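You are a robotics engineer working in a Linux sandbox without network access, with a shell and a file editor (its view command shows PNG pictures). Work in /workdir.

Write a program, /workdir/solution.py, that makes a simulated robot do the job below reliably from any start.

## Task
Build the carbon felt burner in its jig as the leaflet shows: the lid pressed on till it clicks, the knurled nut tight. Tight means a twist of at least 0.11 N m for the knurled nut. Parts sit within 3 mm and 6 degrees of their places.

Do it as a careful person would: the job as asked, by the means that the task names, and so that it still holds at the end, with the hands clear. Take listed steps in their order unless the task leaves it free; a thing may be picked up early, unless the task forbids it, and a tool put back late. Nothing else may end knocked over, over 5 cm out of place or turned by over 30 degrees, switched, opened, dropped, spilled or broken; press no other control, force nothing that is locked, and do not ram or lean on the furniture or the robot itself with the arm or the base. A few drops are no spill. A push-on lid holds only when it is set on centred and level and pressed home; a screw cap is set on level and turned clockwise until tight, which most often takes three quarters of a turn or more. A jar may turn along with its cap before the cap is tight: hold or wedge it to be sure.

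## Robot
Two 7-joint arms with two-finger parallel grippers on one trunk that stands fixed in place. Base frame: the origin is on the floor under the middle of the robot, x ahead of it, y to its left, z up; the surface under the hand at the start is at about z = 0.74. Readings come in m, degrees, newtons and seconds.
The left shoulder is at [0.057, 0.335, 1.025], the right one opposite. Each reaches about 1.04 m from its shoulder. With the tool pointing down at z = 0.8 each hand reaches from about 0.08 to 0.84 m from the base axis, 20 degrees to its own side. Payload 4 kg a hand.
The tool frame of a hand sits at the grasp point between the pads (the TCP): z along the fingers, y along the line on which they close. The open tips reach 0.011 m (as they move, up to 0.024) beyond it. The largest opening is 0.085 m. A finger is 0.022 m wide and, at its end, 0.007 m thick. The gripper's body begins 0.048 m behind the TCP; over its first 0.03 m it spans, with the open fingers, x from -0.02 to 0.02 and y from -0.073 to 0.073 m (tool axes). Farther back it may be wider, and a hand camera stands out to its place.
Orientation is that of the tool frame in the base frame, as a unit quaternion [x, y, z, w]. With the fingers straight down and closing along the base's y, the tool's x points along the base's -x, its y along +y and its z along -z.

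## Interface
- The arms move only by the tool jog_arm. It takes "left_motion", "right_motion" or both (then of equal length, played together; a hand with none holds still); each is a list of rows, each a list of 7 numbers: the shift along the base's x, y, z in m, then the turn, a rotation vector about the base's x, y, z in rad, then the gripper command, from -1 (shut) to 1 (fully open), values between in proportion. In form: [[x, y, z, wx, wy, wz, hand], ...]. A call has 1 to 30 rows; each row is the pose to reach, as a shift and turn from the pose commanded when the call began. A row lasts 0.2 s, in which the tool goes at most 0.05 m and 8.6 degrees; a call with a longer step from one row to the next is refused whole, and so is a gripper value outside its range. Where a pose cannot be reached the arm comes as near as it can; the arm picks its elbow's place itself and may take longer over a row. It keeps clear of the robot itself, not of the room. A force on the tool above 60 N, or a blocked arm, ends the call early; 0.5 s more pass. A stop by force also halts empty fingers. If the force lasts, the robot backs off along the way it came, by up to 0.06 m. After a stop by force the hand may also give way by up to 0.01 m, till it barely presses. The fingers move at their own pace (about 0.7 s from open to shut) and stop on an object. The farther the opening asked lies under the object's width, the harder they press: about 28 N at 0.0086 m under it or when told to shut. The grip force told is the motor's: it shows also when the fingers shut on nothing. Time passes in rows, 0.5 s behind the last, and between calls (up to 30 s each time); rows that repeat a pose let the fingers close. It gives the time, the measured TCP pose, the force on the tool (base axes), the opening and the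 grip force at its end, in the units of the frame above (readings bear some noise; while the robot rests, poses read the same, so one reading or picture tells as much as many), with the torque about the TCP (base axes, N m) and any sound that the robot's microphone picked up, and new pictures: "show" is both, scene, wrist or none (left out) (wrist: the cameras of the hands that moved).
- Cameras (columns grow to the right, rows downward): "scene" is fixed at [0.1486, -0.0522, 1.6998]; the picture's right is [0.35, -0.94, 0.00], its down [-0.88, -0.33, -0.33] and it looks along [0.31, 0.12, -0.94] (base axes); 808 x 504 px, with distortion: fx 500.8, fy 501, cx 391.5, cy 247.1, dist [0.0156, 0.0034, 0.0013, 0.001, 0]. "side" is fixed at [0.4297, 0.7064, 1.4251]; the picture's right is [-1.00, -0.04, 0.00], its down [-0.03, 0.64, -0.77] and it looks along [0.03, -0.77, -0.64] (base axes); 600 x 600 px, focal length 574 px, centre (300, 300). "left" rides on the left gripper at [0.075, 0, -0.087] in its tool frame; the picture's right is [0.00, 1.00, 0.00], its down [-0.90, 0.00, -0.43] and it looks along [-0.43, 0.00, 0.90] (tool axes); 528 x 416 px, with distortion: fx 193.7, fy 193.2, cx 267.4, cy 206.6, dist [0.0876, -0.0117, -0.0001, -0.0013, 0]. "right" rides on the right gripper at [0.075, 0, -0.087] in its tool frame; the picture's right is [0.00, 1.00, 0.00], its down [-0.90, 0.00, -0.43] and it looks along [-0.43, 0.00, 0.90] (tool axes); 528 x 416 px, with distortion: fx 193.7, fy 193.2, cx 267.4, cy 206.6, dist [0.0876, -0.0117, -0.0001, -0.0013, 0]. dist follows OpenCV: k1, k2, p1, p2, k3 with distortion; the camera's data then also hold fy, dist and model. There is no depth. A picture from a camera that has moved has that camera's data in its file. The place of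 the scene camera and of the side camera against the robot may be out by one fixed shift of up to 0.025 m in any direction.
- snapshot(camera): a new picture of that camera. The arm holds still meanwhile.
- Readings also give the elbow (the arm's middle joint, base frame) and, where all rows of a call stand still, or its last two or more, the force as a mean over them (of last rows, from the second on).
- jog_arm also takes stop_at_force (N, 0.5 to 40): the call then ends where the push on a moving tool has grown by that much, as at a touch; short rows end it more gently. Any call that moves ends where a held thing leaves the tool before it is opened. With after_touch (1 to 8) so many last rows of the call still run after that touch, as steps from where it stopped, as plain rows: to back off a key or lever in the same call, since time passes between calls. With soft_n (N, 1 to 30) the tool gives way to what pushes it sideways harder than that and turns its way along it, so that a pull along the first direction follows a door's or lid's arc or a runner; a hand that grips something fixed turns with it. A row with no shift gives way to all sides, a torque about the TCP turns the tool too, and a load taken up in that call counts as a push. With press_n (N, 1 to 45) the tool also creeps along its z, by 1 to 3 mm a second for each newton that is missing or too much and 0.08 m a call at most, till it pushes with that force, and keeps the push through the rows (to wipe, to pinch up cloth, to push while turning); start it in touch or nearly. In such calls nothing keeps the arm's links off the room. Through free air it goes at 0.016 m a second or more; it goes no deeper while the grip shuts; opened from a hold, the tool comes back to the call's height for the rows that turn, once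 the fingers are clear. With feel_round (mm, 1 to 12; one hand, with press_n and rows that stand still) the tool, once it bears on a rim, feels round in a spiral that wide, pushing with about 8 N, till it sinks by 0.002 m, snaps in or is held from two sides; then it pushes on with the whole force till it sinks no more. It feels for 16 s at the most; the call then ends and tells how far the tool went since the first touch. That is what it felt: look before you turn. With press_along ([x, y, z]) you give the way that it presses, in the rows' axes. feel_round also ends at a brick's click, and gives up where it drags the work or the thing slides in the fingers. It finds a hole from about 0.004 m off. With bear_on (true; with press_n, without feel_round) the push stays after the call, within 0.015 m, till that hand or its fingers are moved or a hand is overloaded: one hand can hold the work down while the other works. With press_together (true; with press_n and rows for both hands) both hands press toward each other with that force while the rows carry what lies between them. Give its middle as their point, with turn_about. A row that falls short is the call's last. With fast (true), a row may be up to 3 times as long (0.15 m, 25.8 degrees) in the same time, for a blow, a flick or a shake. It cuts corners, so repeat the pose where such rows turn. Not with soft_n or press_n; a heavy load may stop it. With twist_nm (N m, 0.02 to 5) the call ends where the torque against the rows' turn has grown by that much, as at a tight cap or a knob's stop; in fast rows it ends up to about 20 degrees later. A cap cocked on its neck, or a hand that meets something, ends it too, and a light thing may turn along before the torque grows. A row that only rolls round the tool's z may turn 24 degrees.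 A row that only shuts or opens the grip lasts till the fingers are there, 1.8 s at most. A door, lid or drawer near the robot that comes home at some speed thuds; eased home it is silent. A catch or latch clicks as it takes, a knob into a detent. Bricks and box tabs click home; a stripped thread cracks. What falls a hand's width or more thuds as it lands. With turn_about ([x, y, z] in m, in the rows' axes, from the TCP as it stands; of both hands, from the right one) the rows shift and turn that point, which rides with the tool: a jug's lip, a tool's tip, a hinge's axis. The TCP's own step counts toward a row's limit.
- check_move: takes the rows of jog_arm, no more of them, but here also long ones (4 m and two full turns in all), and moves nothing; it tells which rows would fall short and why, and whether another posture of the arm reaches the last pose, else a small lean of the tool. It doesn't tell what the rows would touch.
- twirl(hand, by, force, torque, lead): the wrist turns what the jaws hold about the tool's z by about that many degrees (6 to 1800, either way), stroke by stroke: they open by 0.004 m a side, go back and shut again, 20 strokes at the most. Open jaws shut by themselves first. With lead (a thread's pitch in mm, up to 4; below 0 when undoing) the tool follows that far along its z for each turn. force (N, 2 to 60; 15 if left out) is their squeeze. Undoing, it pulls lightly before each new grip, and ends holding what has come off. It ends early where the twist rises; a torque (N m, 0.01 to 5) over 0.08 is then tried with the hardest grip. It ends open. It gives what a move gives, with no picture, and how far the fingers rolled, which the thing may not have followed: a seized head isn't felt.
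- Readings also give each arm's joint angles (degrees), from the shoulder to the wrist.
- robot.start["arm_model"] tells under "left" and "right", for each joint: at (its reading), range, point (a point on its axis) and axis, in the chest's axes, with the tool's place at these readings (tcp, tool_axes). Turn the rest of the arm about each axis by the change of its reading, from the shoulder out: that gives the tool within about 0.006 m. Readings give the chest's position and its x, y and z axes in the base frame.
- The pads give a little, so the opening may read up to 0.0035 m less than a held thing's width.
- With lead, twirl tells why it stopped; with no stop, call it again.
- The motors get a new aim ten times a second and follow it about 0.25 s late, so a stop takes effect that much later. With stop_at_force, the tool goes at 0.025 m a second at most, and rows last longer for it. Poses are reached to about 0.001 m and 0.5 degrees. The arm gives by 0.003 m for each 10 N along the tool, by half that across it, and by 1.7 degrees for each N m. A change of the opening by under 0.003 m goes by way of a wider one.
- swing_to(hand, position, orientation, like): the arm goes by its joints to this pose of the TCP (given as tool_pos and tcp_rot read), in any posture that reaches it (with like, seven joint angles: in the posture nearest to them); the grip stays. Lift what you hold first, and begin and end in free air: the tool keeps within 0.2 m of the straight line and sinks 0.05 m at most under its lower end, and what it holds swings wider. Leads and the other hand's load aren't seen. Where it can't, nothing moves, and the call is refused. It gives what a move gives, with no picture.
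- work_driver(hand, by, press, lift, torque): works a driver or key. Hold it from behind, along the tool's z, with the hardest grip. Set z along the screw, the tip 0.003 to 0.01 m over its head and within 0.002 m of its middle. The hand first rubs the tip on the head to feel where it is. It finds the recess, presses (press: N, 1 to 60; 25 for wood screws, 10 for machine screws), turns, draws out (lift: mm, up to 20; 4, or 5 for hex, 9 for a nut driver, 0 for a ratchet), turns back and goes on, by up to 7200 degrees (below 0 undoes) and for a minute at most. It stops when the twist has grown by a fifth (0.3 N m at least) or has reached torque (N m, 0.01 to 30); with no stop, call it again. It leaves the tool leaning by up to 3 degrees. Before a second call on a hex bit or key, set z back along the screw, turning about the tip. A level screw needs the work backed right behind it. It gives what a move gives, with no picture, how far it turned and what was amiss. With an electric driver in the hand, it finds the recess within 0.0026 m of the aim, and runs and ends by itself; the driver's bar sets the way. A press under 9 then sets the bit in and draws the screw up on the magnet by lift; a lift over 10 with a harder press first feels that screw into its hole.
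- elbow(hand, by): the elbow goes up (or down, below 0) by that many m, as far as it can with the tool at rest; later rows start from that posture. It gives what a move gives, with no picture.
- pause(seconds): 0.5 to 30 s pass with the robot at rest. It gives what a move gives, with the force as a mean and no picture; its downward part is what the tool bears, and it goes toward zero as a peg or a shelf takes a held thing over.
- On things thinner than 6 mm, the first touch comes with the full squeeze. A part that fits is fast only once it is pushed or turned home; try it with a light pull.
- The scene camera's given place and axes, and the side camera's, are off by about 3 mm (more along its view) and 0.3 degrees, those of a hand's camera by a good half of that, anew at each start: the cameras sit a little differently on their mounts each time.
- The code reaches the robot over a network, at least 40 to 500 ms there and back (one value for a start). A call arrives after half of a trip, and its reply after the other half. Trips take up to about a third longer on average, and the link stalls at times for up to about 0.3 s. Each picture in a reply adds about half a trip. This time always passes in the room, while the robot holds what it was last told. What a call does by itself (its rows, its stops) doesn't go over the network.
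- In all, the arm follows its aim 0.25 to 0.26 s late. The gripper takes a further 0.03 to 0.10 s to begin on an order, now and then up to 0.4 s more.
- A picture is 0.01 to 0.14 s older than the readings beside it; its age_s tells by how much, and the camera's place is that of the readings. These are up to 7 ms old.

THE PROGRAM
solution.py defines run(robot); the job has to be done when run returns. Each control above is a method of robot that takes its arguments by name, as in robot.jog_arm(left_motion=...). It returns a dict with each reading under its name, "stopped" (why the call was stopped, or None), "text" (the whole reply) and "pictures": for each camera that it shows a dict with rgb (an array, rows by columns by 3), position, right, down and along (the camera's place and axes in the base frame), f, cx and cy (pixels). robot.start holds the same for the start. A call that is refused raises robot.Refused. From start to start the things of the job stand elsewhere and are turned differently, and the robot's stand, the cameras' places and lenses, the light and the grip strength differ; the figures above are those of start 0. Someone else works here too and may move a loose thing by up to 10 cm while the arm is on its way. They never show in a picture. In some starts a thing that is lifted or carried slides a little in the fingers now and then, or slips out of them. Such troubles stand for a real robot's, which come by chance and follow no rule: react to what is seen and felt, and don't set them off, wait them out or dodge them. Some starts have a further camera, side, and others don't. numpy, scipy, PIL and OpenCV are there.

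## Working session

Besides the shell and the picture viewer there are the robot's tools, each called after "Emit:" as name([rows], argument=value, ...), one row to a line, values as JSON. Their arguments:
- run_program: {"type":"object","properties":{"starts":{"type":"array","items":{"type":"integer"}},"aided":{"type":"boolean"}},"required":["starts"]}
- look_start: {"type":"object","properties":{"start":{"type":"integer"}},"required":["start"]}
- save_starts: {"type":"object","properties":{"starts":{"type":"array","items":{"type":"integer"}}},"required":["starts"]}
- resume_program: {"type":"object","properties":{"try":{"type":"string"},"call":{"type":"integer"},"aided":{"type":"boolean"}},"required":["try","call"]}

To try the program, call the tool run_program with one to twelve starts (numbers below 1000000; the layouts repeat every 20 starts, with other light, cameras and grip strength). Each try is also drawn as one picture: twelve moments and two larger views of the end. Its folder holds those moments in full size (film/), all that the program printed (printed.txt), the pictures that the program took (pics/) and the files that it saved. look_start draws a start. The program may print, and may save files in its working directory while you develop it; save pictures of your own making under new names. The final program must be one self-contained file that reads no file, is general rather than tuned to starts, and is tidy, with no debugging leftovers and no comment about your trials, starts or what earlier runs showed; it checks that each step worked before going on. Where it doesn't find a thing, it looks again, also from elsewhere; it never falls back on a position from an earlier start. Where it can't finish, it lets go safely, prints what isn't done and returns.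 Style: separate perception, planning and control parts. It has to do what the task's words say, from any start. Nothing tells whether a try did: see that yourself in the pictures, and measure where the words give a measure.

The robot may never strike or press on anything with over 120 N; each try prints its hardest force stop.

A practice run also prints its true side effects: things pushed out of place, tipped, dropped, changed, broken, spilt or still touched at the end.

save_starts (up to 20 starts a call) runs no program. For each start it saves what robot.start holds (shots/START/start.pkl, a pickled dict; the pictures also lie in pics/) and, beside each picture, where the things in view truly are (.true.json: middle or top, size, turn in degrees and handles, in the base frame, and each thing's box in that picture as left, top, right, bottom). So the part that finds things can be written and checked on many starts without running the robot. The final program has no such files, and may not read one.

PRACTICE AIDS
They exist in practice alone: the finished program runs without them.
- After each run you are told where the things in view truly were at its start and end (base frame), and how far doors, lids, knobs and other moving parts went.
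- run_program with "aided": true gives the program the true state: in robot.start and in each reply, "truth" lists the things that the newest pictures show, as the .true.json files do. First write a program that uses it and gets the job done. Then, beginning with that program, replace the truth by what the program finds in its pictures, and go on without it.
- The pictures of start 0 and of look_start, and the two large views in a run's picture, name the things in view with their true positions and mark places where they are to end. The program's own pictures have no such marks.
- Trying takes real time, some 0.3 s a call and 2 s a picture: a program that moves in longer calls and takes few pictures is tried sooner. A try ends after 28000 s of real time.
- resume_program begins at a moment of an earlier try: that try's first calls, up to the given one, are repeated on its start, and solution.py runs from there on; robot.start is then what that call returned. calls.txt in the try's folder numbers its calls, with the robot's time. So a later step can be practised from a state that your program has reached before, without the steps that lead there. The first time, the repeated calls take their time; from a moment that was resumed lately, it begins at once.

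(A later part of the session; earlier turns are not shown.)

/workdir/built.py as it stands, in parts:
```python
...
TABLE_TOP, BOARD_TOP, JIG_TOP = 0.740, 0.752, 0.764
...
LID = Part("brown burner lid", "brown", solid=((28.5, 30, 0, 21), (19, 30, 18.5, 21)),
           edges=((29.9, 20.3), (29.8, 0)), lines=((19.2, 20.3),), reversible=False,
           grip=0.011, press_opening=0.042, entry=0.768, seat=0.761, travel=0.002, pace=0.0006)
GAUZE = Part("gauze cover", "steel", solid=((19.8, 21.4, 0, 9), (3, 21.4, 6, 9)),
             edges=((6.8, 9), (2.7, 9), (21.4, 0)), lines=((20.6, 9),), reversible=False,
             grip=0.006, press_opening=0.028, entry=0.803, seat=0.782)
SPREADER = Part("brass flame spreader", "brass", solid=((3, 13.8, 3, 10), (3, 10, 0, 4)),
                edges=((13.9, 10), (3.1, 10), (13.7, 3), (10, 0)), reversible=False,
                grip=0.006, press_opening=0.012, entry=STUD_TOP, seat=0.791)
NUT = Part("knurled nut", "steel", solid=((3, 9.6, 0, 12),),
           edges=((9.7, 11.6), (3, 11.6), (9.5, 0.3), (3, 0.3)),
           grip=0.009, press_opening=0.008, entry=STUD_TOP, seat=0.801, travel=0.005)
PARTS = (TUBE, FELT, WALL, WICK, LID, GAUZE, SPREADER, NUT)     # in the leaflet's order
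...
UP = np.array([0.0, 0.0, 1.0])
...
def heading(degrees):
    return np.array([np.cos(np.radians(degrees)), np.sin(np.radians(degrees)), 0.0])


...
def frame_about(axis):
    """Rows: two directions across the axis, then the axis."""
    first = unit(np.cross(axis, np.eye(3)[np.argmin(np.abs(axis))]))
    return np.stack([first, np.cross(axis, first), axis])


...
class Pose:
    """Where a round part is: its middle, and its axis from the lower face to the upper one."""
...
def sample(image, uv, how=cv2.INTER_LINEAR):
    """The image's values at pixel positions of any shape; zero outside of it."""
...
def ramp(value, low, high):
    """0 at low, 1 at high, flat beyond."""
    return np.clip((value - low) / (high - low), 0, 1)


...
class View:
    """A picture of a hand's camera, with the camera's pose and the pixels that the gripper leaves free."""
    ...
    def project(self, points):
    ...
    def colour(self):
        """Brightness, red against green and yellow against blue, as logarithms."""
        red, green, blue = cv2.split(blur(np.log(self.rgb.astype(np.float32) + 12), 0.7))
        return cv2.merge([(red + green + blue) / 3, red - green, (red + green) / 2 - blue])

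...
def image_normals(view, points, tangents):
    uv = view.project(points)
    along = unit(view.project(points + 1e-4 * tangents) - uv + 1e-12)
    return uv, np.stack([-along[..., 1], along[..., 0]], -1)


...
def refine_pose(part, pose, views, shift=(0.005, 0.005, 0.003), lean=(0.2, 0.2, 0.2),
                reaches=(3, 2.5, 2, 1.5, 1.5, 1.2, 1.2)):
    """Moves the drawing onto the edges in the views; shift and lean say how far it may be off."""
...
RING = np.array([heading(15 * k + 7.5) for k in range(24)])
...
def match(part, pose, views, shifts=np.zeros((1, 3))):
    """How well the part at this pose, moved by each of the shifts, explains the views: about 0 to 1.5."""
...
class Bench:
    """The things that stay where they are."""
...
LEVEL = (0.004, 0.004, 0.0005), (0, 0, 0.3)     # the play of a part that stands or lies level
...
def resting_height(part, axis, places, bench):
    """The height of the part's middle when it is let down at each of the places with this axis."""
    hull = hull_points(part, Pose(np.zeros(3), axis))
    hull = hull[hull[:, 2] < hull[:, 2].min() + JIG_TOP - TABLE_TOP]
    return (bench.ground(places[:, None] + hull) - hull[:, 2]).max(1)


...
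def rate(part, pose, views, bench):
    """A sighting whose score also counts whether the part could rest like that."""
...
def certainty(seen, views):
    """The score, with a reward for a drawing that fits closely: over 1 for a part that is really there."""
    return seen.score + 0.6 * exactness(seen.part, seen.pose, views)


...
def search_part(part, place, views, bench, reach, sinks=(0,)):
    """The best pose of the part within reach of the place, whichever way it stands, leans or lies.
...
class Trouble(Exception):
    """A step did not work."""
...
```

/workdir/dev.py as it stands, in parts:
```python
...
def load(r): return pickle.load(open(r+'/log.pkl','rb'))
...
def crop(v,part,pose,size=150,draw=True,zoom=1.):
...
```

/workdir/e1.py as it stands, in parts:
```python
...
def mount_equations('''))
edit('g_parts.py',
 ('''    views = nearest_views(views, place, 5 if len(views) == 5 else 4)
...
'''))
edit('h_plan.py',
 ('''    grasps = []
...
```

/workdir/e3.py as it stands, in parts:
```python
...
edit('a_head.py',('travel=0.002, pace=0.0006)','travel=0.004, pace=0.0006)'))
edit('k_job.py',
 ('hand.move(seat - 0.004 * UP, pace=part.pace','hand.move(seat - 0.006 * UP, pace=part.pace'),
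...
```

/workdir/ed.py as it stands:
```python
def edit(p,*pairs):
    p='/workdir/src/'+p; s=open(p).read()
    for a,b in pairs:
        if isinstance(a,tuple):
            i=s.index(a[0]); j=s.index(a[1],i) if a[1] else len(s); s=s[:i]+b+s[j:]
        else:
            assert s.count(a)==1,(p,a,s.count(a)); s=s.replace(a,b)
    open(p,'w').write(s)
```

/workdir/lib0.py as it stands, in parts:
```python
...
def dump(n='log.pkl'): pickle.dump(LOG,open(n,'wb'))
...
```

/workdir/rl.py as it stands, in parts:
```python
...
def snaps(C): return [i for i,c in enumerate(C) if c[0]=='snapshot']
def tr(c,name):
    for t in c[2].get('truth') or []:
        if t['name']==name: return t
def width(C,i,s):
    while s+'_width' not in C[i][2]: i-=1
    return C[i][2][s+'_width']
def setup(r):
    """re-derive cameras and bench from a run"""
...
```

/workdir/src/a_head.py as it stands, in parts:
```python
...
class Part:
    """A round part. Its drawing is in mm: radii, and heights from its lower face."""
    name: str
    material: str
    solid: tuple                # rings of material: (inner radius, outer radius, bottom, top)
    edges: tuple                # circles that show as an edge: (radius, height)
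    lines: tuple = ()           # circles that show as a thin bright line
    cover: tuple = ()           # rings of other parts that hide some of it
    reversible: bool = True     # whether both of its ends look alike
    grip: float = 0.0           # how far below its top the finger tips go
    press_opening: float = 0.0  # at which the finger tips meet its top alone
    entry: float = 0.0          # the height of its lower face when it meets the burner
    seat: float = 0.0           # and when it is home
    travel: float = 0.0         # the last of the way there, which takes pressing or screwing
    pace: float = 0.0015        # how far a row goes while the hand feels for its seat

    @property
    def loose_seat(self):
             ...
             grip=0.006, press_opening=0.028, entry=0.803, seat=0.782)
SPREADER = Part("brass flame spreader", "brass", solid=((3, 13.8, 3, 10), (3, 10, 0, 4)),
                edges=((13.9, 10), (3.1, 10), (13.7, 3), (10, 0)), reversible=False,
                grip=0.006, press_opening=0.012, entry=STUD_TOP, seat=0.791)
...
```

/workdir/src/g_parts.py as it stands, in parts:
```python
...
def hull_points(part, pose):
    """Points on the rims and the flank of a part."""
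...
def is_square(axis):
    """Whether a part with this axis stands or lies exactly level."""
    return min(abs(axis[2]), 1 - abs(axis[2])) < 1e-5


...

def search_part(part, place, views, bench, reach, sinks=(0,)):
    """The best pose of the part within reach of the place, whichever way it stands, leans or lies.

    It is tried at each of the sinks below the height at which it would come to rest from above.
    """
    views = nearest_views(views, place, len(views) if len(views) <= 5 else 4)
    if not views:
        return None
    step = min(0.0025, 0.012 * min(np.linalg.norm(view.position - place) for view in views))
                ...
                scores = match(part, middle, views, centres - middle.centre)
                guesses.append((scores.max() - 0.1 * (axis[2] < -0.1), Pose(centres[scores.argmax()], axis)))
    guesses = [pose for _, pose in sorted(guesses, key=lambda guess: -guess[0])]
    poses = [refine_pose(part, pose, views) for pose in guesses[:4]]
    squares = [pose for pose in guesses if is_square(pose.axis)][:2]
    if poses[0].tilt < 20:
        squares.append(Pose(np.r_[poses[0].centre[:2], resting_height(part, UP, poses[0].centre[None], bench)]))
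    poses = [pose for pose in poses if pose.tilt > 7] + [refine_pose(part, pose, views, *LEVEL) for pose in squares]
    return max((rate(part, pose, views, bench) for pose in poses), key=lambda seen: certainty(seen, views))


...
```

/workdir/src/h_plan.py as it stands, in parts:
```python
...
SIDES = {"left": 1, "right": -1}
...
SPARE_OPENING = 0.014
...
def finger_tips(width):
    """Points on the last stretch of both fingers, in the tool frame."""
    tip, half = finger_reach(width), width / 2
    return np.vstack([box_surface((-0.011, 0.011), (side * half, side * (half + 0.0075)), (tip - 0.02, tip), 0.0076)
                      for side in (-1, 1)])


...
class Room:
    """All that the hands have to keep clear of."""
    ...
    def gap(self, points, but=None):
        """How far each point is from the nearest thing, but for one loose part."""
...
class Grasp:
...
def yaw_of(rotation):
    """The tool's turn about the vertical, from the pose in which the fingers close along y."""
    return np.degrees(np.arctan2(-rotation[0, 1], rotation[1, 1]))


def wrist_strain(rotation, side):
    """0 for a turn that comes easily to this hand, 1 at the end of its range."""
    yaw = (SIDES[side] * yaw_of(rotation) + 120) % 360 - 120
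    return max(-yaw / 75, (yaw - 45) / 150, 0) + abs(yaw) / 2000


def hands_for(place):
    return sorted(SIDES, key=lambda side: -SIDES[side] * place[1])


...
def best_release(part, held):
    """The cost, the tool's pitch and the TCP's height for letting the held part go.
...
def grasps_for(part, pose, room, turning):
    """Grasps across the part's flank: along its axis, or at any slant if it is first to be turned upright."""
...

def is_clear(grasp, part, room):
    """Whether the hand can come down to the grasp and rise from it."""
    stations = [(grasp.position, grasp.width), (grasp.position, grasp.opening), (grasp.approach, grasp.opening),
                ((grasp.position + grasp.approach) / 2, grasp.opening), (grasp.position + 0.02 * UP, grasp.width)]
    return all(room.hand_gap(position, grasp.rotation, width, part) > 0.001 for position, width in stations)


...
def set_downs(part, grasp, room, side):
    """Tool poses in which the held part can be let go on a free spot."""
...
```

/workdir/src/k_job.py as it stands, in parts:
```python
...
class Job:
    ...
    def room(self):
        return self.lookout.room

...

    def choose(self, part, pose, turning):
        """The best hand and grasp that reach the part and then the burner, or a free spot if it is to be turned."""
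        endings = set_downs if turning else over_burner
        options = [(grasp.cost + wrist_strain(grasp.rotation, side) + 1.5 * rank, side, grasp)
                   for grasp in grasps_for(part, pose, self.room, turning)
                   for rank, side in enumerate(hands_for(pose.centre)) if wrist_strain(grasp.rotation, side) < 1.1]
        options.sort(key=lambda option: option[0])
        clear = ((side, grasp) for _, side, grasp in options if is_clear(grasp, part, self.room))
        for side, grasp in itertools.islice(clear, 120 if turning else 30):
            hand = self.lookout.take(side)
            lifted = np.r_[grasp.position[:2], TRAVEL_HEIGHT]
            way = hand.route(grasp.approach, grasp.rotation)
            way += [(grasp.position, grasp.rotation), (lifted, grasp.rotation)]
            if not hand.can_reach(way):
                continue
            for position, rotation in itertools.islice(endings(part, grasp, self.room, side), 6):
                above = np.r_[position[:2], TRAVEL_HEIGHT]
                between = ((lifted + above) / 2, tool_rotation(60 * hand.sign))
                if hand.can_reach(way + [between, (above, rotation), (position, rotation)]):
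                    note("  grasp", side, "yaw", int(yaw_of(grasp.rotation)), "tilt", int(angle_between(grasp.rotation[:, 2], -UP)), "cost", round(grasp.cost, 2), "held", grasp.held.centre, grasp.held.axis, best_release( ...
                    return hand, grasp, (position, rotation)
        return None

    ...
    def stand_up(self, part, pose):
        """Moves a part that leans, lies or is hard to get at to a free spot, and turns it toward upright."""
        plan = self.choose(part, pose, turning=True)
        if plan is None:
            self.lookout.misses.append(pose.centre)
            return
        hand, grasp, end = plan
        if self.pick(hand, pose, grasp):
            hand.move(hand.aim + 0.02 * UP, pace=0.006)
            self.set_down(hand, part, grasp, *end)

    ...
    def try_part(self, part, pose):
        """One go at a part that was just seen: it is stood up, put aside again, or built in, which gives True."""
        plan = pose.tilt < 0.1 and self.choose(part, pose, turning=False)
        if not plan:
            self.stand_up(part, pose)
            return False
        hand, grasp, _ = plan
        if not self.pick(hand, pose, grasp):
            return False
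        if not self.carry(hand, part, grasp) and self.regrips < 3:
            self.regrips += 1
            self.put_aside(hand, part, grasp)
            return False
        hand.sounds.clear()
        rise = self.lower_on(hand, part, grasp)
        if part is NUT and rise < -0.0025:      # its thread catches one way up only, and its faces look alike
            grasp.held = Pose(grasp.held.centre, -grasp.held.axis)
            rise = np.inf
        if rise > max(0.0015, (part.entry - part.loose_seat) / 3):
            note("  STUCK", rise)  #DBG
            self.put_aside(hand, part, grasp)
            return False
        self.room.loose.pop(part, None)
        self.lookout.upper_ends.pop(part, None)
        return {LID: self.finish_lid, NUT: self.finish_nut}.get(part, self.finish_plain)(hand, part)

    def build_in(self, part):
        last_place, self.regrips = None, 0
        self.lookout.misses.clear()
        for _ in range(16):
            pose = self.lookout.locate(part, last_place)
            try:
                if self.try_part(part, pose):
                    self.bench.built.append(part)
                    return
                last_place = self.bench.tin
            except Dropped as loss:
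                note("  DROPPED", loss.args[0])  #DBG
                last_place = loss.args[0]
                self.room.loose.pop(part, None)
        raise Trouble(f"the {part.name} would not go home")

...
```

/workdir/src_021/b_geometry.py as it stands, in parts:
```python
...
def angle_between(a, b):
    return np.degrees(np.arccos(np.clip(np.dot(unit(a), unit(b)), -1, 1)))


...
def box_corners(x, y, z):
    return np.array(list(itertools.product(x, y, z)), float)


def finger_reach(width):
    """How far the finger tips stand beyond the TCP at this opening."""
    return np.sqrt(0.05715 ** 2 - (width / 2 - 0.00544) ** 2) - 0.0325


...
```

```bash
cd /workdir && cat > b4.py <<'EOF'
"""collects close looks -> looks/RUN.pkl"""
from rl import *
import re
os.makedirs('looks',exist_ok=True)
for r in sys.argv[1:]:
    out='looks/%s.pkl'%os.path.basename(r)
    if os.path.exists(out): continue
    try: C,cam,bench=setup(r)
    except Exception as e: print(r,'ERR',e); continue
    S=snaps(C); L=[]; prev=None
    for l in open(r+'/notes.txt'):
        m=re.match(r'\s*(\d+)\s+close ([a-z ]+?)\s*(\[|$)',l)
        if not m: prev=None; continue
        n,name=int(m.group(1)),m.group(2)
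        five=prev is not None and prev[1]==name and len([i for i in S if prev[0]<=i<n])==3
        idx=[i for i in S if i<n][-(5 if five else 2):]; prev=(n,name)
        if name not in (GAUZE.name,SPREADER.name,NUT.name,LID.name): continue
        t=[tr(C[i],name) for i in idx if tr(C[i],name)]
        if not t: continue
        L.append(dict(name=name,n=n,truth=t[-1],views=[(C[i][2]['pictures'][C[i][1]['camera']],C[i][1]['camera'],width(C,i,C[i][1]['camera'])) for i in idx]))
    pickle.dump((cam,bench,L),open(out,'wb')); print(r,len(L),flush=True)
EOF
(timeout 570 python3 b4.py runs/037_* runs/024_* runs/020_start83 runs/015_start0 runs/015_start10 runs/017_* runs/019_* runs/021_* > b4a.log 2>&1 &) ; timeout 570 python3 b4.py runs/016_* runs/018_* runs/022_* > b4b.log 2>&1; cat b4a.log b4b.log | tr '\n' ';' | cut -c1-1800
```

```text
runs/037_start220 23;runs/037_start221 8;runs/037_start224 6;runs/037_start226 4;runs/037_start227 4;runs/037_start231 8;runs/037_start235 5;runs/037_start236 23;runs/037_start237 4;runs/016_start61 8;runs/016_start67 4;runs/016_start68 4;runs/016_start69 5;runs/016_start72 8;runs/016_start74 6;runs/018_start62 4;runs/018_start63 5;runs/018_start64 6;runs/018_start65 4;runs/018_start66 7;runs/018_start71 6;runs/018_start73 4;runs/018_start75 6;runs/018_start76 6;runs/018_start77 4;runs/022_start100 10;runs/022_start101 8;runs/022_start104 6;runs/022_start106 5;runs/022_start109 4;runs/022_start110 10;runs/022_start118 4;runs/022_start119 4;
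```

```bash
cd /workdir && sleep 120; cat b4a.log | tail -12 | tr '\n' ';'; ls runs | grep -E '^01[79]|^021'; cat > b5.py <<'EOF'
from rl import *
def looks(name,filt=lambda t:True):
    for f in sorted(glob.glob('looks/*.pkl')):
        cam,bench,L=pickle.load(open(f,'rb'))
        for l in L:
            if l['name']==name and filt(l['truth']):
                yield f[6:-4],l['n'],l['truth'],[View(p,cam[s],w) for p,s,w in l['views']],bench
if __name__=='__main__':
    from collections import Counter
    c=Counter()
    for f in sorted(glob.glob('looks/*.pkl')):
        for l in pickle.load(open(f,'rb'))[2]: c[l['name'],int(round(l['truth']['tilt']/30)*30)]+=1
    print(sorted(c.items()))
EOF
python3 b5.py
```

```text
runs/037_start236 23;runs/037_start237 4;runs/037_start239 4;runs/024_start211 7;runs/024_start215 4;runs/020_start83 10;runs/015_start0 10;runs/015_start10 10;runs/017_* ERR [Errno 2] No such file or directory: 'runs/017_*/calls.pkl';runs/019_start76 ERR list index out of range;runs/021_start103 13;runs/021_start98 13;019_start76
021_start103
021_start98
[(('brass flame spreader', 0), 47), (('brass flame spreader', 30), 6), (('brass flame spreader', 180), 1), (('brown burner lid', 0), 62), (('brown burner lid', 30), 4), (('brown burner lid', 90), 4), (('gauze cover', 0), 51), (('gauze cover', 30), 19), (('gauze cover', 180), 10), (('knurled nut', 0), 42), (('knurled nut', 60), 6), (('knurled nut', 90), 32), (('knurled nut', 180), 10)]
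```

```bash
cd /workdir && cat > b6.py <<'EOF'
from b5 import *
def ringness(part,pose,views,r,z):
    """edge alignment on a circle; z from the centre along UP-ish axis"""
    up=pose.axis*np.sign(pose.axis[2]); fr=frame_about(up); vals=[]
    for v in views:
        pts=pose.centre+(RING*r+z*UP)@fr; tan=np.cross(UP,RING)@fr
        uv,n=image_normals(v,pts,tan); d=np.stack([n[:,0]**2-n[:,1]**2,2*n[:,0]*n[:,1]],1)
        vals.append((sample(v.edge_field,uv)*d).sum(1).mean())
    return np.mean(vals)
NEW=replace(SPREADER,solid=((3,13.8,3,10),(3,8.2,0,4)),edges=((13.9,10),(3.1,10),(13.7,3),(8.2,0),(3.1,0)))
for run,n,t,views,bench in looks(SPREADER.name):
    p=np.array(t['centre'])
    s=search_part(NEW,p,views,bench,0.012)
    print(run,n,t['tilt'],len(views),'seen',int(s.pose.tilt),'cert %.2f'%certainty(s,views),'ring',np.array([ringness(NEW,s.pose,views,r/1e3,0.005) for r in (6,7,8.2,9,10,11)]))
EOF
python3 b6.py
```

```text
015_start0 338 30 2 seen 30 cert 1.70 ring [0.35 0.25 0.25 0.33 0.49 0.64]
015_start0 350 30 5 seen 29 cert 1.69 ring [0.37 0.24 0.2  0.26 0.42 0.62]
015_start0 374 0 2 seen 0 cert 1.84 ring [0.38 0.14 0.02 0.   0.13 0.45]
015_start10 324 0 2 seen 0 cert 1.89 ring [0.4  0.16 0.06 0.09 0.29 0.59]
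016_start61 407 0 2 seen 0 cert 1.80 ring [0.33 0.1  0.06 0.06 0.18 0.45]
016_start67 290 0 2 seen 0 cert 1.83 ring [0.49 0.25 0.11 0.22 0.49 0.7 ]
016_start68 321 0 2 seen 0 cert 1.83 ring [0.39 0.12 0.05 0.1  0.23 0.51]
016_start69 403 0 2 seen 0 cert 1.82 ring [0.37 0.11 0.01 0.06 0.23 0.51]
016_start72 342 0 2 seen 0 cert 1.80 ring [0.39 0.15 0.05 0.08 0.28 0.55]
016_start74 324 0 2 seen 0 cert 1.82 ring [0.31 0.08 0.01 0.02 0.16 0.47]
018_start62 364 0 2 seen 0 cert 1.79 ring [0.32 0.11 0.05 0.08 0.23 0.51]
018_start63 290 0 2 seen 0 cert 1.84 ring [0.33 0.08 0.01 0.02 0.17 0.46]
018_start63 319 0 2 seen 0 cert 1.84 ring [0.34 0.13 0.03 0.04 0.17 0.45]
018_start64 366 0 2 seen 0 cert 1.80 ring [0.32 0.1  0.05 0.08 0.18 0.45]
018_start65 328 0 2 seen 0 cert 1.92 ring [0.42 0.16 0.03 0.09 0.35 0.65]
018_start66 344 0 2 seen 0 cert 1.80 ring [0.43 0.19 0.06 0.12 0.37 0.63]
018_start71 328 0 2 seen 0 cert 1.81 ring [0.46 0.17 0.05 0.08 0.3  0.61]
018_start73 332 0 2 seen 0 cert 1.74 ring [0.33 0.12 0.04 0.09 0.31 0.59]
018_start75 292 0 2 seen 0 cert 1.82 ring [0.37 0.13 0.03 0.08 0.32 0.61]
018_start75 310 0 2 seen 0 cert 1.78 ring [0.45 0.3  0.24 0.34 0.48 0.58]
018_start75 324 0 2 seen 0 cert 1.86 ring [0.4  0.16 0.06 0.09 0.32 0.61]
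018_start76 324 0 2 seen 0 cert 1.82 ring [0.33 0.12 0.01 0.02 0.17 0.48]
018_start77 334 0 2 seen 0 cert 1.86 ring [0.36 0.12 0.03 0.04 0.22 0.52]
020_start83 623 0 2 seen 0 cert 1.84 ring [0.39 0.15 0.04 0.08 0.23 0.48]
020_start83 637 0 2 seen 0 cert 1.85 ring [0.36 0.11 0.03 0.03 0.13 0.39]
021_start103 202 0 2 seen 0 cert 1.81 ring [0.37 0.1  0.03 0.05 0.22 0.49]
021_start103 210 0 2 seen 0 cert 1.82 ring [0.31 0.08 0.01 0.03 0.18 0.47]
021_start98 171 0 2 seen 0 cert 1.82 ring [0.36 0.14 0.03 0.08 0.24 0.49]
021_start98 179 0 2 seen 0 cert 1.82 ring [0.37 0.17 0.06 0.07 0.23 0.49]
022_start100 362 30 2 seen 29 cert 1.65 ring [0.28 0.2  0.24 0.34 0.49 0.64]
022_start100 374 30 5 seen 29 cert 1.67 ring [0.31 0.2  0.21 0.26 0.43 0.62]
022_start100 398 0 2 seen 0 cert 1.86 ring [0.32 0.09 0.04 0.07 0.2  0.49]
022_start101 393 0 2 seen 0 cert 1.76 ring [0.28 0.08 0.01 0.04 0.21 0.48]
022_start104 362 0 2 seen 0 cert 1.81 ring [0.33 0.1  0.04 0.07 0.23 0.51]
022_start106 288 0 2 seen 0 cert 1.90 ring [0.43 0.17 0.05 0.1  0.33 0.62]
022_start109 389 0 2 seen 0 cert 1.86 ring [0.36 0.09 0.02 0.05 0.22 0.51]
022_start110 322 0 2 seen 0 cert 1.87 ring [0.38 0.12 0.04 0.08 0.31 0.61]
022_start118 294 0 2 seen 0 cert 1.82 ring [0.38 0.14 0.05 0.08 0.25 0.52]
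022_start119 323 0 2 seen 0 cert 1.85 ring [0.42 0.18 0.06 0.11 0.36 0.64]
024_start211 343 0 2 seen 0 cert 1.71 ring [0.41 0.18 0.1  0.16 0.37 0.61]
024_start215 292 0 2 seen 0 cert 1.89 ring [0.43 0.19 0.07 0.1  0.33 0.63]
037_start220 361 30 2 seen 30 cert 1.69 ring [0.37 0.24 0.25 0.34 0.5  0.64]
037_start220 373 30 5 seen 29 cert 1.66 ring [0.35 0.23 0.21 0.26 0.43 0.62]
037_start220 397 0 2 seen 0 cert 1.86 ring [0.39 0.14 0.02 0.03 0.19 0.5 ]
037_start221 363 0 2 seen 0 cert 1.82 ring [0.32 0.08 0.05 0.07 0.19 0.48]
037_start224 369 0 2 seen 0 cert 1.75 ring [0.3  0.1  0.05 0.09 0.24 0.51]
037_start226 320 0 2 seen 0 cert 1.87 ring [0.44 0.19 0.07 0.1  0.35 0.63]
037_start227 346 0 2 seen 0 cert 1.85 ring [0.5  0.28 0.15 0.23 0.47 0.68]
037_start231 356 0 2 seen 0 cert 1.80 ring [0.45 0.19 0.04 0.1  0.35 0.62]
037_start235 320 0 2 seen 0 cert 1.90 ring [0.43 0.19 0.06 0.09 0.3  0.59]
037_start236 390 0 2 seen 0 cert 1.74 ring [ 0.31  0.08 -0.02  0.03  0.24  0.52]
037_start236 418 180 2 seen 0 cert 1.60 ring [0.34 0.41 0.46 0.42 0.47 0.57]
037_start237 335 0 2 seen 0 cert 1.85 ring [0.46 0.22 0.09 0.07 0.22 0.52]
037_start239 291 0 2 seen 0 cert 1.87 ring [0.44 0.2  0.1  0.13 0.34 0.63]
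```

```bash
cd /workdir && cat > b7.py <<'EOF'
from b5 import *
rows=[]
for run,n,t,views,bench in looks(GAUZE.name,lambda t:t['tilt']<5 or t['tilt']>170):
    p=np.array(t['centre']); p[2]=resting_height(GAUZE,UP,p[None],bench)[0]; c=[]
    for ax in (UP,-UP):
        pose=refine_pose(GAUZE,Pose(p,ax),views,*LEVEL); c.append(certainty(rate(GAUZE,pose,views,bench),views))
    s=search_part(GAUZE,p,views,bench,0.012)
    rows.append((t['tilt'],round(c[0]-c[1],2),int(s.pose.tilt),run,n,len(views),round(max(c),2)))
up=sorted(r for r in rows if r[0]<90); print('upright margins',[r[1] for r in up],'wrong',[r for r in up if r[2]>5])
for r in rows:
    if r[0]>90: print(r)
EOF
python3 b7.py
```

```text
Traceback (most recent call last):
  File "/workdir/b7.py", line 8, in <module>
    rows.append((t['tilt'],round(c[0]-c[1],2),int(s.pose.tilt),run,n,len(views),round(max(c),2)))
                                                  ^^^^^^
AttributeError: 'NoneType' object has no attribute 'pose'
```

```bash
cd /workdir && python3 - <<'EOF'
from ed import edit
edit('src/a_head.py',('''solid=((3, 13.8, 3, 10), (3, 10, 0, 4)),
                edges=((13.9, 10), (3.1, 10), (13.7, 3), (10, 0)), reversible=False,''','''solid=((3, 13.8, 3, 10), (3, 8.2, 0, 4)),
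                edges=((13.9, 10), (3.1, 10), (13.7, 3), (8.2, 0), (3.1, 0)), reversible=False,'''))
EOF
cat > b6.py <<'EOF'
from b5 import *
def ringness(part,pose,views,r,d):
    up=pose.axis*np.sign(pose.axis[2]); fr=frame_about(up); vals=[]
    for v in views:
        light=v.colour()[...,0].copy()
        radii=r+np.arange(-0.001,0.00101,0.0005)
        pts=lambda rr: pose.centre+(RING[None]*rr[:,None,None]+part.height/2*UP)@fr
        m,a,b=(sample(light,v.project(pts(radii+k*d)),cv2.INTER_CUBIC) for k in (0,-1,1))
        vals.append(((a+b)/2-m).max(0))
    vals=np.array(vals)
    return np.array([np.median(vals),vals.mean(),np.median(vals,1).max()])*100
out=[]
for run,n,t,views,bench in looks(SPREADER.name):
    p=np.array(t['centre'])
    s=search_part(SPREADER,p,views,bench,0.012)
    out.append((t['tilt'],np.r_[ringness(SPREADER,s.pose,views,0.0082,0.0012),ringness(SPREADER,s.pose,views,0.0082,0.0018)],run,n,int(s.pose.tilt)))
print('upright max',np.max([o[1] for o in out if o[0]<10],0),'median',np.median([o[1] for o in out if o[0]<10],0))
print('tilted max',np.max([o[1] for o in out if 10<o[0]<90],0))
for o in out:
    if o[0]>90 or o[4]>90: print(o)
EOF
python3 b6.py; sed -i 's/    rows.append/    if s is None: print("none",run,n,t); continue\n    rows.append/' b7.py; python3 b7.py
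```

```text
upright max [0.83 1.66 0.87 1.46 2.9  1.61] median [0.53 0.56 0.62 0.91 0.93 1.01]
tilted max [0.64 2.27 0.81 1.12 4.38 1.36]
(180, array([ 6.19,  7.88,  7.99,  8.  , 10.37,  9.95], dtype=float32), '037_start236', 418, 0)
none 018_start66 287 {'name': 'gauze cover', 'centre': [0.598, -0.257, 0.744], 'size': [0.043, 0.043, 0.009], 'yaw': -75.0, 'tilt': 0, 'foot_top_z': [0.74, 0.749]}
upright margins [np.float64(0.08), np.float64(0.11), np.float64(0.14), np.float64(0.15), np.float64(0.17), np.float64(0.17), np.float64(0.17), np.float64(0.18), np.float64(0.18), np.float64(0.19), np.float64(0.19), np.float64(0.19), np.float64(0.19), np.float64(0.2), np.float64(0.2), np.float64(0.2), np.float64(0.2), np.float64(0.2), np.float64(0.2), np.float64(0.21), np.float64(0.21), np.float64(0.22), np.float64(0.22), np.float64(0.22), np.float64(0.22), np.float64(0.23), np.float64(0.24), np.float64(0.24), np.float64(0.24), np.float64(0.24), np.float64(0.25), np.float64(0.25), np.float64(0.26), np.float64(0.26), np.float64(0.27), np.float64(0.28), np.float64(0.28), np.float64(0.28), np.float64(0.28), np.float64(0.28), np.float64(0.29), np.float64(0.29), np.float64(0.3), np.float64(0.31), np.float64(0.31), np.float64(0.32), np.float64(0.32), np.float64(0.34), np.float64(0.34), np.float64(0.35)] wrong []
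(180, np.float64(-0.09), 180, '021_start103', 123, 2, np.float64(1.56))
(180, np.float64(-0.09), 180, '021_start103', 135, 5, np.float64(1.48))
(180, np.float64(-0.17), 177, '021_start103', 143, 2, np.float64(1.56))
(180, np.float64(-0.1), 180, '021_start103', 155, 5, np.float64(1.45))
(180, np.float64(-0.14), 180, '021_start98', 90, 2, np.float64(1.52))
(180, np.float64(-0.11), 180, '021_start98', 102, 5, np.float64(1.53))
(180, np.float64(-0.15), 180, '021_start98', 110, 2, np.float64(1.56))
(180, np.float64(-0.12), 180, '021_start98', 122, 5, np.float64(1.54))
(180, np.float64(-0.13), 180, '037_start236', 318, 2, np.float64(1.56))
(180, np.float64(-0.11), 180, '037_start236', 330, 5, np.float64(1.5))Traceback (most recent call last):
  File "<stdin>", line 2, in <module>
  File "/workdir/ed.py", line 2, in edit
    p='/workdir/src/'+p; s=open(p).read()
                           ~~~~^^^
FileNotFoundError: [Errno 2] No such file or directory: '/workdir/src/src/a_head.py'
```

```bash
cd /workdir && python3 - <<'EOF'
from ed import edit
edit('a_head.py',('''solid=((3, 13.8, 3, 10), (3, 10, 0, 4)),
                edges=((13.9, 10), (3.1, 10), (13.7, 3), (10, 0)), reversible=False,''','''solid=((3, 13.8, 3, 10), (3, 8.2, 0, 4)),
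                edges=((13.9, 10), (3.1, 10), (13.7, 3), (8.2, 0), (3.1, 0)), reversible=False, boss=0.0082,'''),
('''    grip: float = 0.0  ''','''    boss: float = 0.0           # the radius of a boss that alone tells its lower face from its upper one
    grip: float = 0.0  '''))
edit('g_parts.py',('''def search_part(part, place, views, bench, reach, sinks=(0,)):''','''def shows_boss(part, pose, views):
    """Whether the face that is turned up bears the thin dark ring round the part's boss."""
    frame = frame_about(pose.axis * np.sign(pose.axis[2]))
    radii = part.boss + np.linspace(-0.001, 0.001, 5)[:, None] + [-0.0012, 0, 0.0012]
    points = pose.centre + (radii[..., None, None] * RING + part.height / 2 * UP) @ frame
    dips = [np.diff(sample(view.colour(), view.project(points), cv2.INTER_CUBIC)[..., 0], 2, 1).max(0) / 2
            for view in views]
    return np.median(dips) > 0.022


def right_way_up(seen, views, bench):
    """The sighting, turned over if the part's boss says so."""
    part, pose = seen.part, seen.pose
    if not part.boss or abs(pose.axis[2]) < 0.5 or shows_boss(part, pose, views) == (pose.tilt > 90):
        return seen
    play = LEVEL if is_square(pose.axis) else ()
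    return rate(part, refine_pose(part, Pose(pose.centre, -pose.axis), views, *play), views, bench)


def search_part(part, place, views, bench, reach, sinks=(0,)):'''))
EOF
cat > b8.py <<'EOF'
from b5 import *
ims=[]
for run,n,t,views,bench in looks(NUT.name,lambda t:20<t['tilt']<160):
    p=np.array(t['centre'])
    s=search_part(NUT,p,views,bench,0.012)
    print(run,n,t['tilt'],len(views),'seen',int(s.pose.tilt),'err %.1f'%(np.linalg.norm(s.pose.centre-p)*1e3),'score %.2f cert %.2f'%(s.score,certainty(s,views)))
    if run=='037_start220' and n==479: ims=[np.hstack([crop(v,NUT,s.pose,size=200,draw=d,zoom=1.3) for v in views]) for d in (0,1)]
cv2.imwrite('v/nut220.png',np.vstack(ims)[...,::-1])
EOF
python3 b8.py
```

```text
015_start0 409 46 2 seen 0 err 4.0 score 0.90 cert 1.07
015_start0 421 46 5 seen 45 err 0.9 score 0.95 cert 1.16
015_start10 413 90 2 seen 89 err 0.7 score 1.01 cert 1.32
015_start10 425 90 5 seen 89 err 1.3 score 0.95 cert 1.24
016_start61 438 90 2 seen 89 err 0.8 score 0.90 cert 1.17
016_start61 450 90 5 seen 89 err 1.1 score 0.96 cert 1.23
016_start72 433 90 2 seen 89 err 0.6 score 1.00 cert 1.33
016_start72 445 90 5 seen 89 err 1.2 score 0.91 cert 1.19
022_start100 433 46 2 seen 0 err 4.1 score 0.93 cert 1.12
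022_start100 445 46 5 seen 45 err 1.0 score 1.01 cert 1.30
022_start101 424 90 2 seen 68 err 2.8 score 0.85 cert 1.07
022_start101 436 90 5 seen 89 err 1.2 score 0.94 cert 1.12
022_start110 411 90 2 seen 89 err 0.9 score 0.98 cert 1.31
022_start110 423 90 5 seen 89 err 1.1 score 0.92 cert 1.24
037_start220 432 46 2 seen 0 err 4.0 score 0.92 cert 1.14
037_start220 444 46 5 seen 48 err 0.7 score 1.00 cert 1.30
037_start220 467 90 2 seen 84 err 1.8 score 0.98 cert 1.34
037_start220 479 90 5 seen 89 err 0.9 score 0.98 cert 1.27
037_start220 487 90 2 seen 83 err 2.1 score 0.95 cert 1.31
037_start220 499 90 5 seen 89 err 0.9 score 0.97 cert 1.25
037_start220 507 90 2 seen 85 err 2.4 score 0.98 cert 1.34
037_start220 519 90 5 seen 89 err 0.8 score 0.99 cert 1.27
037_start220 527 90 2 seen 85 err 1.4 score 0.98 cert 1.34
037_start220 539 90 5 seen 89 err 0.9 score 0.99 cert 1.28
037_start220 553 90 2 seen 85 err 1.7 score 0.99 cert 1.36
037_start220 565 90 5 seen 86 err 1.1 score 0.99 cert 1.30
037_start220 594 90 2 seen 83 err 1.3 score 0.95 cert 1.33
037_start220 606 90 5 seen 89 err 0.5 score 0.98 cert 1.27
037_start220 641 90 2 seen 84 err 2.6 score 0.94 cert 1.31
037_start220 653 90 5 seen 89 err 0.9 score 0.98 cert 1.26
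037_start221 394 90 2 seen 68 err 2.9 score 0.92 cert 1.18
037_start221 406 90 5 seen 89 err 1.4 score 0.94 cert 1.19
037_start236 532 90 2 seen 89 err 1.0 score 1.02 cert 1.31
037_start236 544 90 5 seen 89 err 1.4 score 0.95 cert 1.21
037_start236 593 90 2 seen 89 err 0.9 score 1.00 cert 1.29
037_start236 605 90 5 seen 89 err 1.3 score 0.95 cert 1.22
037_start236 689 90 2 seen 89 err 1.0 score 1.01 cert 1.31
037_start236 701 90 5 seen 89 err 1.2 score 0.95 cert 1.22
```

View /workdir/v/nut220.png

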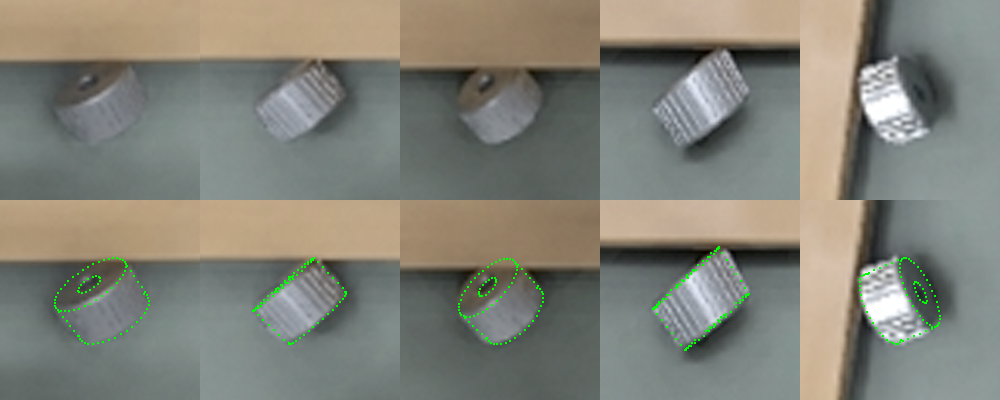

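```bash
cd /workdir && cp -r src src_037 && sed -n 1,74p src/b_geometry.py && python3 - <<'EOF'
from ed import edit
edit('g_parts.py',('''    return max((rate(part, pose, views, bench) for pose in poses), key=lambda seen: certainty(seen, views))
''','''    best = max((rate(part, pose, views, bench) for pose in poses), key=lambda seen: certainty(seen, views))
    return right_way_up(best, views, bench)
'''))
edit('h_plan.py',('''def is_clear(grasp, part, room):''','''def pinches_for(part, pose, room):
    """Grasps from straight above across the part as it happens to lie, for where its flank cannot be got at."""
    hull = hull_points(part, pose) - pose.centre
    yaws = np.r_[room.bench.yaw + np.arange(0, 360, 15), yaw_of(np.c_[UP, pose.axis]) + np.array([0, 180])]
    grasps = []
    for rotation in map(tool_rotation, yaws):
        local = hull @ rotation
        width = round(2 * abs(local[:, 1]).max(), 4)
        touches = [local[side * local[:, 1] > width / 2 - 0.0005] for side in (-1, 1)]
        if not all(map(len, touches)):
            continue
        centres = box_corners(np.arange(-0.014, 0.0141, 0.002), [0], finger_reach(width) - np.arange(-0.012, 0.012, 0.001))
        insides = [np.minimum(0.011 - abs(at[..., 0]), finger_reach(width) - at[..., 2]).max(1)
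                   for at in (centres[:, None] + touch for touch in touches)]
        inside = np.minimum(*insides)
        positions = pose.centre - centres @ rotation.T
        tips = np.vstack([finger_tips(round(width + SPARE_OPENING, 4)), finger_tips(width)])
        gaps = room.gap(positions[:, None] + tips @ rotation.T, part).min(1)
        costs = 3 * ramp(inside, 0.006, 0.002) + 3 * ramp(gaps, 0.005, 0.001) + 100 * abs(centres[:, 0])
        costs[(inside < 0.002) | (gaps < 0.001)] = np.inf
        best = costs.argmin()
        if costs[best] < np.inf:
            askew = abs(np.sin(2 * np.radians(angle_between(pose.axis, rotation[:, 1]))))
            grasps.append(Grasp(positions[best], rotation, width, Pose(centres[best], pose.axis @ rotation),
                                costs[best] + 2 * askew))
    return grasps


def is_clear(grasp, part, room):'''))
edit('k_job.py',('''    def choose(self, part, pose, turning):
        """The best hand and grasp that reach the part and then the burner, or a free spot if it is to be turned."""
        endings = set_downs if turning else over_burner
        options = [(grasp.cost + wrist_strain(grasp.rotation, side) + 1.5 * rank, side, grasp)
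                   for grasp in grasps_for(part, pose, self.room, turning)
                   for rank, side in enumerate(hands_for(pose.centre)) if wrist_strain(grasp.rotation, side) < 1.1]
''','''    def choose(self, part, grasps, endings):
        """The best hand and grasp that reach the part and then one of the endings: the burner, or a free spot."""
        options = [(grasp.cost + wrist_strain(grasp.rotation, side) + 1.5 * rank, side, grasp) for grasp in grasps
                   for rank, side in enumerate(hands_for(grasp.position)) if wrist_strain(grasp.rotation, side) < 1.1]
'''),
('''itertools.islice(clear, 120 if turning else 30)''','''itertools.islice(clear, 120)'''),
('''best_release(part, grasp.held)[:2] if turning else "")''','''best_release(part, grasp.held)[:2] if endings is set_downs else "")'''),
('''        plan = self.choose(part, pose, turning=True)
        if plan is None:''','''        plan = (self.choose(part, grasps_for(part, pose, self.room, turning=True), set_downs)
                or self.choose(part, pinches_for(part, pose, self.room), set_downs))
        if plan is None:'''),
('''self.choose(part, pose, turning=False)''','''self.choose(part, grasps_for(part, pose, self.room, turning=False), over_burner)'''),
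('''        for _ in range(16):
            pose''','''        for _ in range(24):
            pose'''),
('''                self.room.loose.pop(part, None)
        raise Trouble(f"the {part.name} would''','''                self.room.loose.pop(part, None)
                self.lookout.upper_ends.pop(part, None)
        raise Trouble(f"the {part.name} would'''))
EOF
awk 'length>120 && !/#DBG/ {print FILENAME": "FNR}' src/*.py
```

```text
# ======================================================================================
# Geometry
# ======================================================================================

UP = np.array([0.0, 0.0, 1.0])
TOOL_DOWN = np.diag([-1.0, 1.0, -1.0])


def unit(v):
    return v / np.linalg.norm(v, axis=-1, keepdims=True)


def turn(axis, degrees):
    return Rotation.from_rotvec(unit(np.asarray(axis, float)) * np.radians(degrees)).as_matrix()


def heading(degrees):
    return np.array([np.cos(np.radians(degrees)), np.sin(np.radians(degrees)), 0.0])


def tool_rotation(yaw=0.0, pitch=0.0):
    """Fingers down; a positive pitch lifts the camera's side, the yaw turns about the vertical."""
    return turn(UP, yaw) @ turn([0, 1, 0], pitch) @ TOOL_DOWN


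def angle_between(a, b):
    return np.degrees(np.arccos(np.clip(np.dot(unit(a), unit(b)), -1, 1)))


def frame_about(axis):
    """Rows: two directions across the axis, then the axis."""
    first = unit(np.cross(axis, np.eye(3)[np.argmin(np.abs(axis))]))
    return np.stack([first, np.cross(axis, first), axis])


def box_corners(x, y, z):
    return np.array(list(itertools.product(x, y, z)), float)


def finger_reach(width):
    """How far the finger tips stand beyond the TCP at this opening."""
    return np.sqrt(0.05715 ** 2 - (width / 2 - 0.00544) ** 2) - 0.0325


def gripper_hulls(width):
    """Convex pieces of the gripper as corner points in the tool frame."""
    tip, half = finger_reach(width), width / 2
    hulls = [box_corners((-0.02, 0.02), (-0.04, 0.04), (-0.078, -0.048))]
    for side in (-1, 1):
        pad = box_corners((-0.011, 0.011), (side * half, side * (half + 0.0075)), (tip - 0.038, tip))
        back = box_corners((-0.008, 0.008), (side * half, side * (half + 0.016)), (tip - 0.04, tip - 0.026))
        joint = box_corners((-0.02, 0.02), (side * half, side * (half + 0.03)), (tip - 0.055, tip - 0.044))
        root = box_corners((-0.02, 0.02), (side * 0.008, side * (half / 2 + 0.052)), (-0.085, -0.075))
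        hulls += [np.vstack([pad, back]), np.vstack([joint, root])]
    return hulls


@dataclass(frozen=True)
class Pose:
    """Where a round part is: its middle, and its axis from the lower face to the upper one."""
    centre: np.ndarray
    axis: np.ndarray = field(default_factory=UP.copy)

    @property
    def tilt(self):
        return angle_between(self.axis, UP)

    def seen_from(self, position, rotation):
        """The same pose in the frame of a tool."""
        return Pose((self.centre - position) @ rotation, self.axis @ rotation)

    def carried_by(self, position, rotation):
        """A pose in the frame of a tool, in the base frame."""
        return Pose(position + rotation @ self.centre, rotation @ self.axis)
src/h_plan.py: 197
```

```bash
cd /workdir && python3 - <<'EOF'
from ed import edit
edit('h_plan.py',(('def pinches_for','def is_clear'),'''def pinches_for(part, pose, room):
    """Grasps from straight above across the part as it happens to lie, for where its flank cannot be got at."""
    hull = hull_points(part, pose) - pose.centre
    end_on = np.degrees(np.arctan2(-pose.axis[0], pose.axis[1]))
    spots = box_corners(np.arange(-0.014, 0.0141, 0.002), [0], np.arange(-0.012, 0.0121, 0.001))
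    grasps = []
    for rotation in map(tool_rotation, np.r_[room.bench.yaw + np.arange(0, 360, 15), end_on, end_on + 180]):
        local = hull @ rotation
        width = round(np.ptp(local[:, 1]), 4)
        touches = [spots[:, None] + local[way > way.max() - 0.0005] for way in (local[:, 1], -local[:, 1])]
        inside = np.min([np.minimum(0.011 - abs(touch[..., 0]), -touch[..., 2]).max(1) for touch in touches], 0)
        centres = spots + [0, 0, finger_reach(width)]
        positions = pose.centre - centres @ rotation.T
        tips = np.vstack([finger_tips(round(width + SPARE_OPENING, 4)), finger_tips(width)])
        gaps = room.gap(positions[:, None] + tips @ rotation.T, part).min(1)
        held_axis = pose.axis @ rotation
        costs = 3 * ramp(inside, 0.006, 0.002) + 3 * ramp(gaps, 0.005, 0.001) + 100 * abs(spots[:, 0])
        costs += 4 * abs(held_axis[1]) * np.linalg.norm(held_axis[::2])
        usable = np.flatnonzero((inside > 0.002) & (gaps > 0.001))
        if len(usable):
            best = usable[costs[usable].argmin()]
            grasps.append(Grasp(positions[best], rotation, width, Pose(centres[best], held_axis), costs[best]))
    return grasps


'''))
EOF
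sed -n '/^def pinches_for/,/^def free_spots/p' src/h_plan.py | tail -12; cat > b9.py <<'EOF'
from dev import *
tin=np.array([0.475,0,0.]); bench=Bench(np.array([0.445,0,0.]),0.,tin)
def plan(part,grasps,room):
    for g in sorted(grasps,key=lambda g:g.cost):
        if min(wrist_strain(g.rotation,s) for s in SIDES)<1.1 and is_clear(g,part,room) and next(set_downs(part,g,room,'right'),None): return g
for k,part in enumerate(PARTS):
    bench.built=list(PARTS[:k]); room=Room(bench); out=''
    for edge,ground,y in ((0.575,TABLE_TOP,-0.11),(0.52,BOARD_TOP,0.0)):
        for ang in [None]+([] if part.flat else list(range(0,91,10))):
            if ang is None: pose=Pose(np.array([edge+part.radius,y,ground+part.height/2]))
            else:
                a=heading(ang); pose=Pose(np.array([edge+abs(a[0])*part.height/2+abs(a[1])*part.radius,y,ground+part.radius]),a)
            t=time.time(); g=plan(part,grasps_for(part,pose,room,True),room); p=None if g else plan(part,pinches_for(part,pose,room),room)
            out+=' %s:%s'%('up' if ang is None else ang,'g' if g else 'P(yaw %d w %.0f c %.1f)'%(yaw_of(p.rotation),p.width*1e3,p.cost) if p else 'NONE')
        out+=' |'
    print(part.name[-6:],out,flush=True)
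EOF
timeout 570 python3 b9.py
```

```text
            grasps.append(Grasp(positions[best], rotation, width, Pose(centres[best], held_axis), costs[best]))
    return grasps


def is_clear(grasp, part, room):
    """Whether the hand can come down to the grasp and rise from it."""
    stations = [(grasp.position, grasp.width), (grasp.position, grasp.opening), (grasp.approach, grasp.opening),
                ((grasp.position + grasp.approach) / 2, grasp.opening), (grasp.position + 0.02 * UP, grasp.width)]
    return all(room.hand_gap(position, grasp.rotation, width, part) > 0.001 for position, width in stations)


def free_spots(part, room, side):
e tube  up:g 0:g 10:g 20:g 30:g 40:g 50:g 60:P(yaw 0 w 34 c 3.7) 70:P(yaw 180 w 34 c 2.4) 80:P(yaw -10 w 32 c 2.8) 90:P(yaw 0 w 32 c 1.7) | up:g 0:g 10:g 20:g 30:g 40:g 50:g 60:P(yaw 0 w 34 c 3.7) 70:P(yaw 180 w 34 c 2.4) 80:P(yaw -10 w 32 c 2.8) 90:P(yaw 0 w 32 c 1.7) |
t coil  up:g 0:g 10:g 20:g 30:g 40:g 50:g 60:g 70:g 80:g 90:g | up:g 0:g 10:g 20:g 30:g 40:g 50:g 60:g 70:g 80:g 90:g |
r wall  up:g 0:g 10:g 20:g 30:g 40:g 50:g 60:g 70:g 80:g 90:g | up:g 0:g 10:g 20:g 30:g 40:g 50:g 60:g 70:g 80:g 90:g |
k ring  up:g 0:g 10:g 20:g 30:g 40:g 50:g 60:g 70:g 80:g 90:g | up:g 0:g 10:g 20:g 30:g 40:g 50:g 60:g 70:g 80:g 90:g |
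er lid  up:g 0:g 10:g 20:g 30:g 40:g 50:g 60:g 70:g 80:g 90:g | up:g 0:g 10:g 20:g 30:g 40:g 50:g 60:g 70:g 80:g 90:g |
 cover  up:g | up:g |
reader  up:g | up:g |
ed nut  up:g 0:g 10:g 20:g 30:g 40:P(yaw -50 w 12 c 2.9) 50:P(yaw 140 w 12 c 2.9) 60:P(yaw -30 w 12 c 2.4) 70:P(yaw -20 w 12 c 1.2) 80:P(yaw -10 w 12 c 1.0) 90:P(yaw 0 w 12 c 0.8) | up:g 0:g 10:g 20:g 30:g 40:P(yaw 130 w 12 c 2.9) 50:P(yaw 140 w 12 c 2.9) 60:P(yaw -30 w 12 c 2.4) 70:P(yaw -20 w 12 c 1.2) 80:P(yaw -10 w 12 c 1.0) 90:P(yaw 0 w 12 c 0.8) |
```

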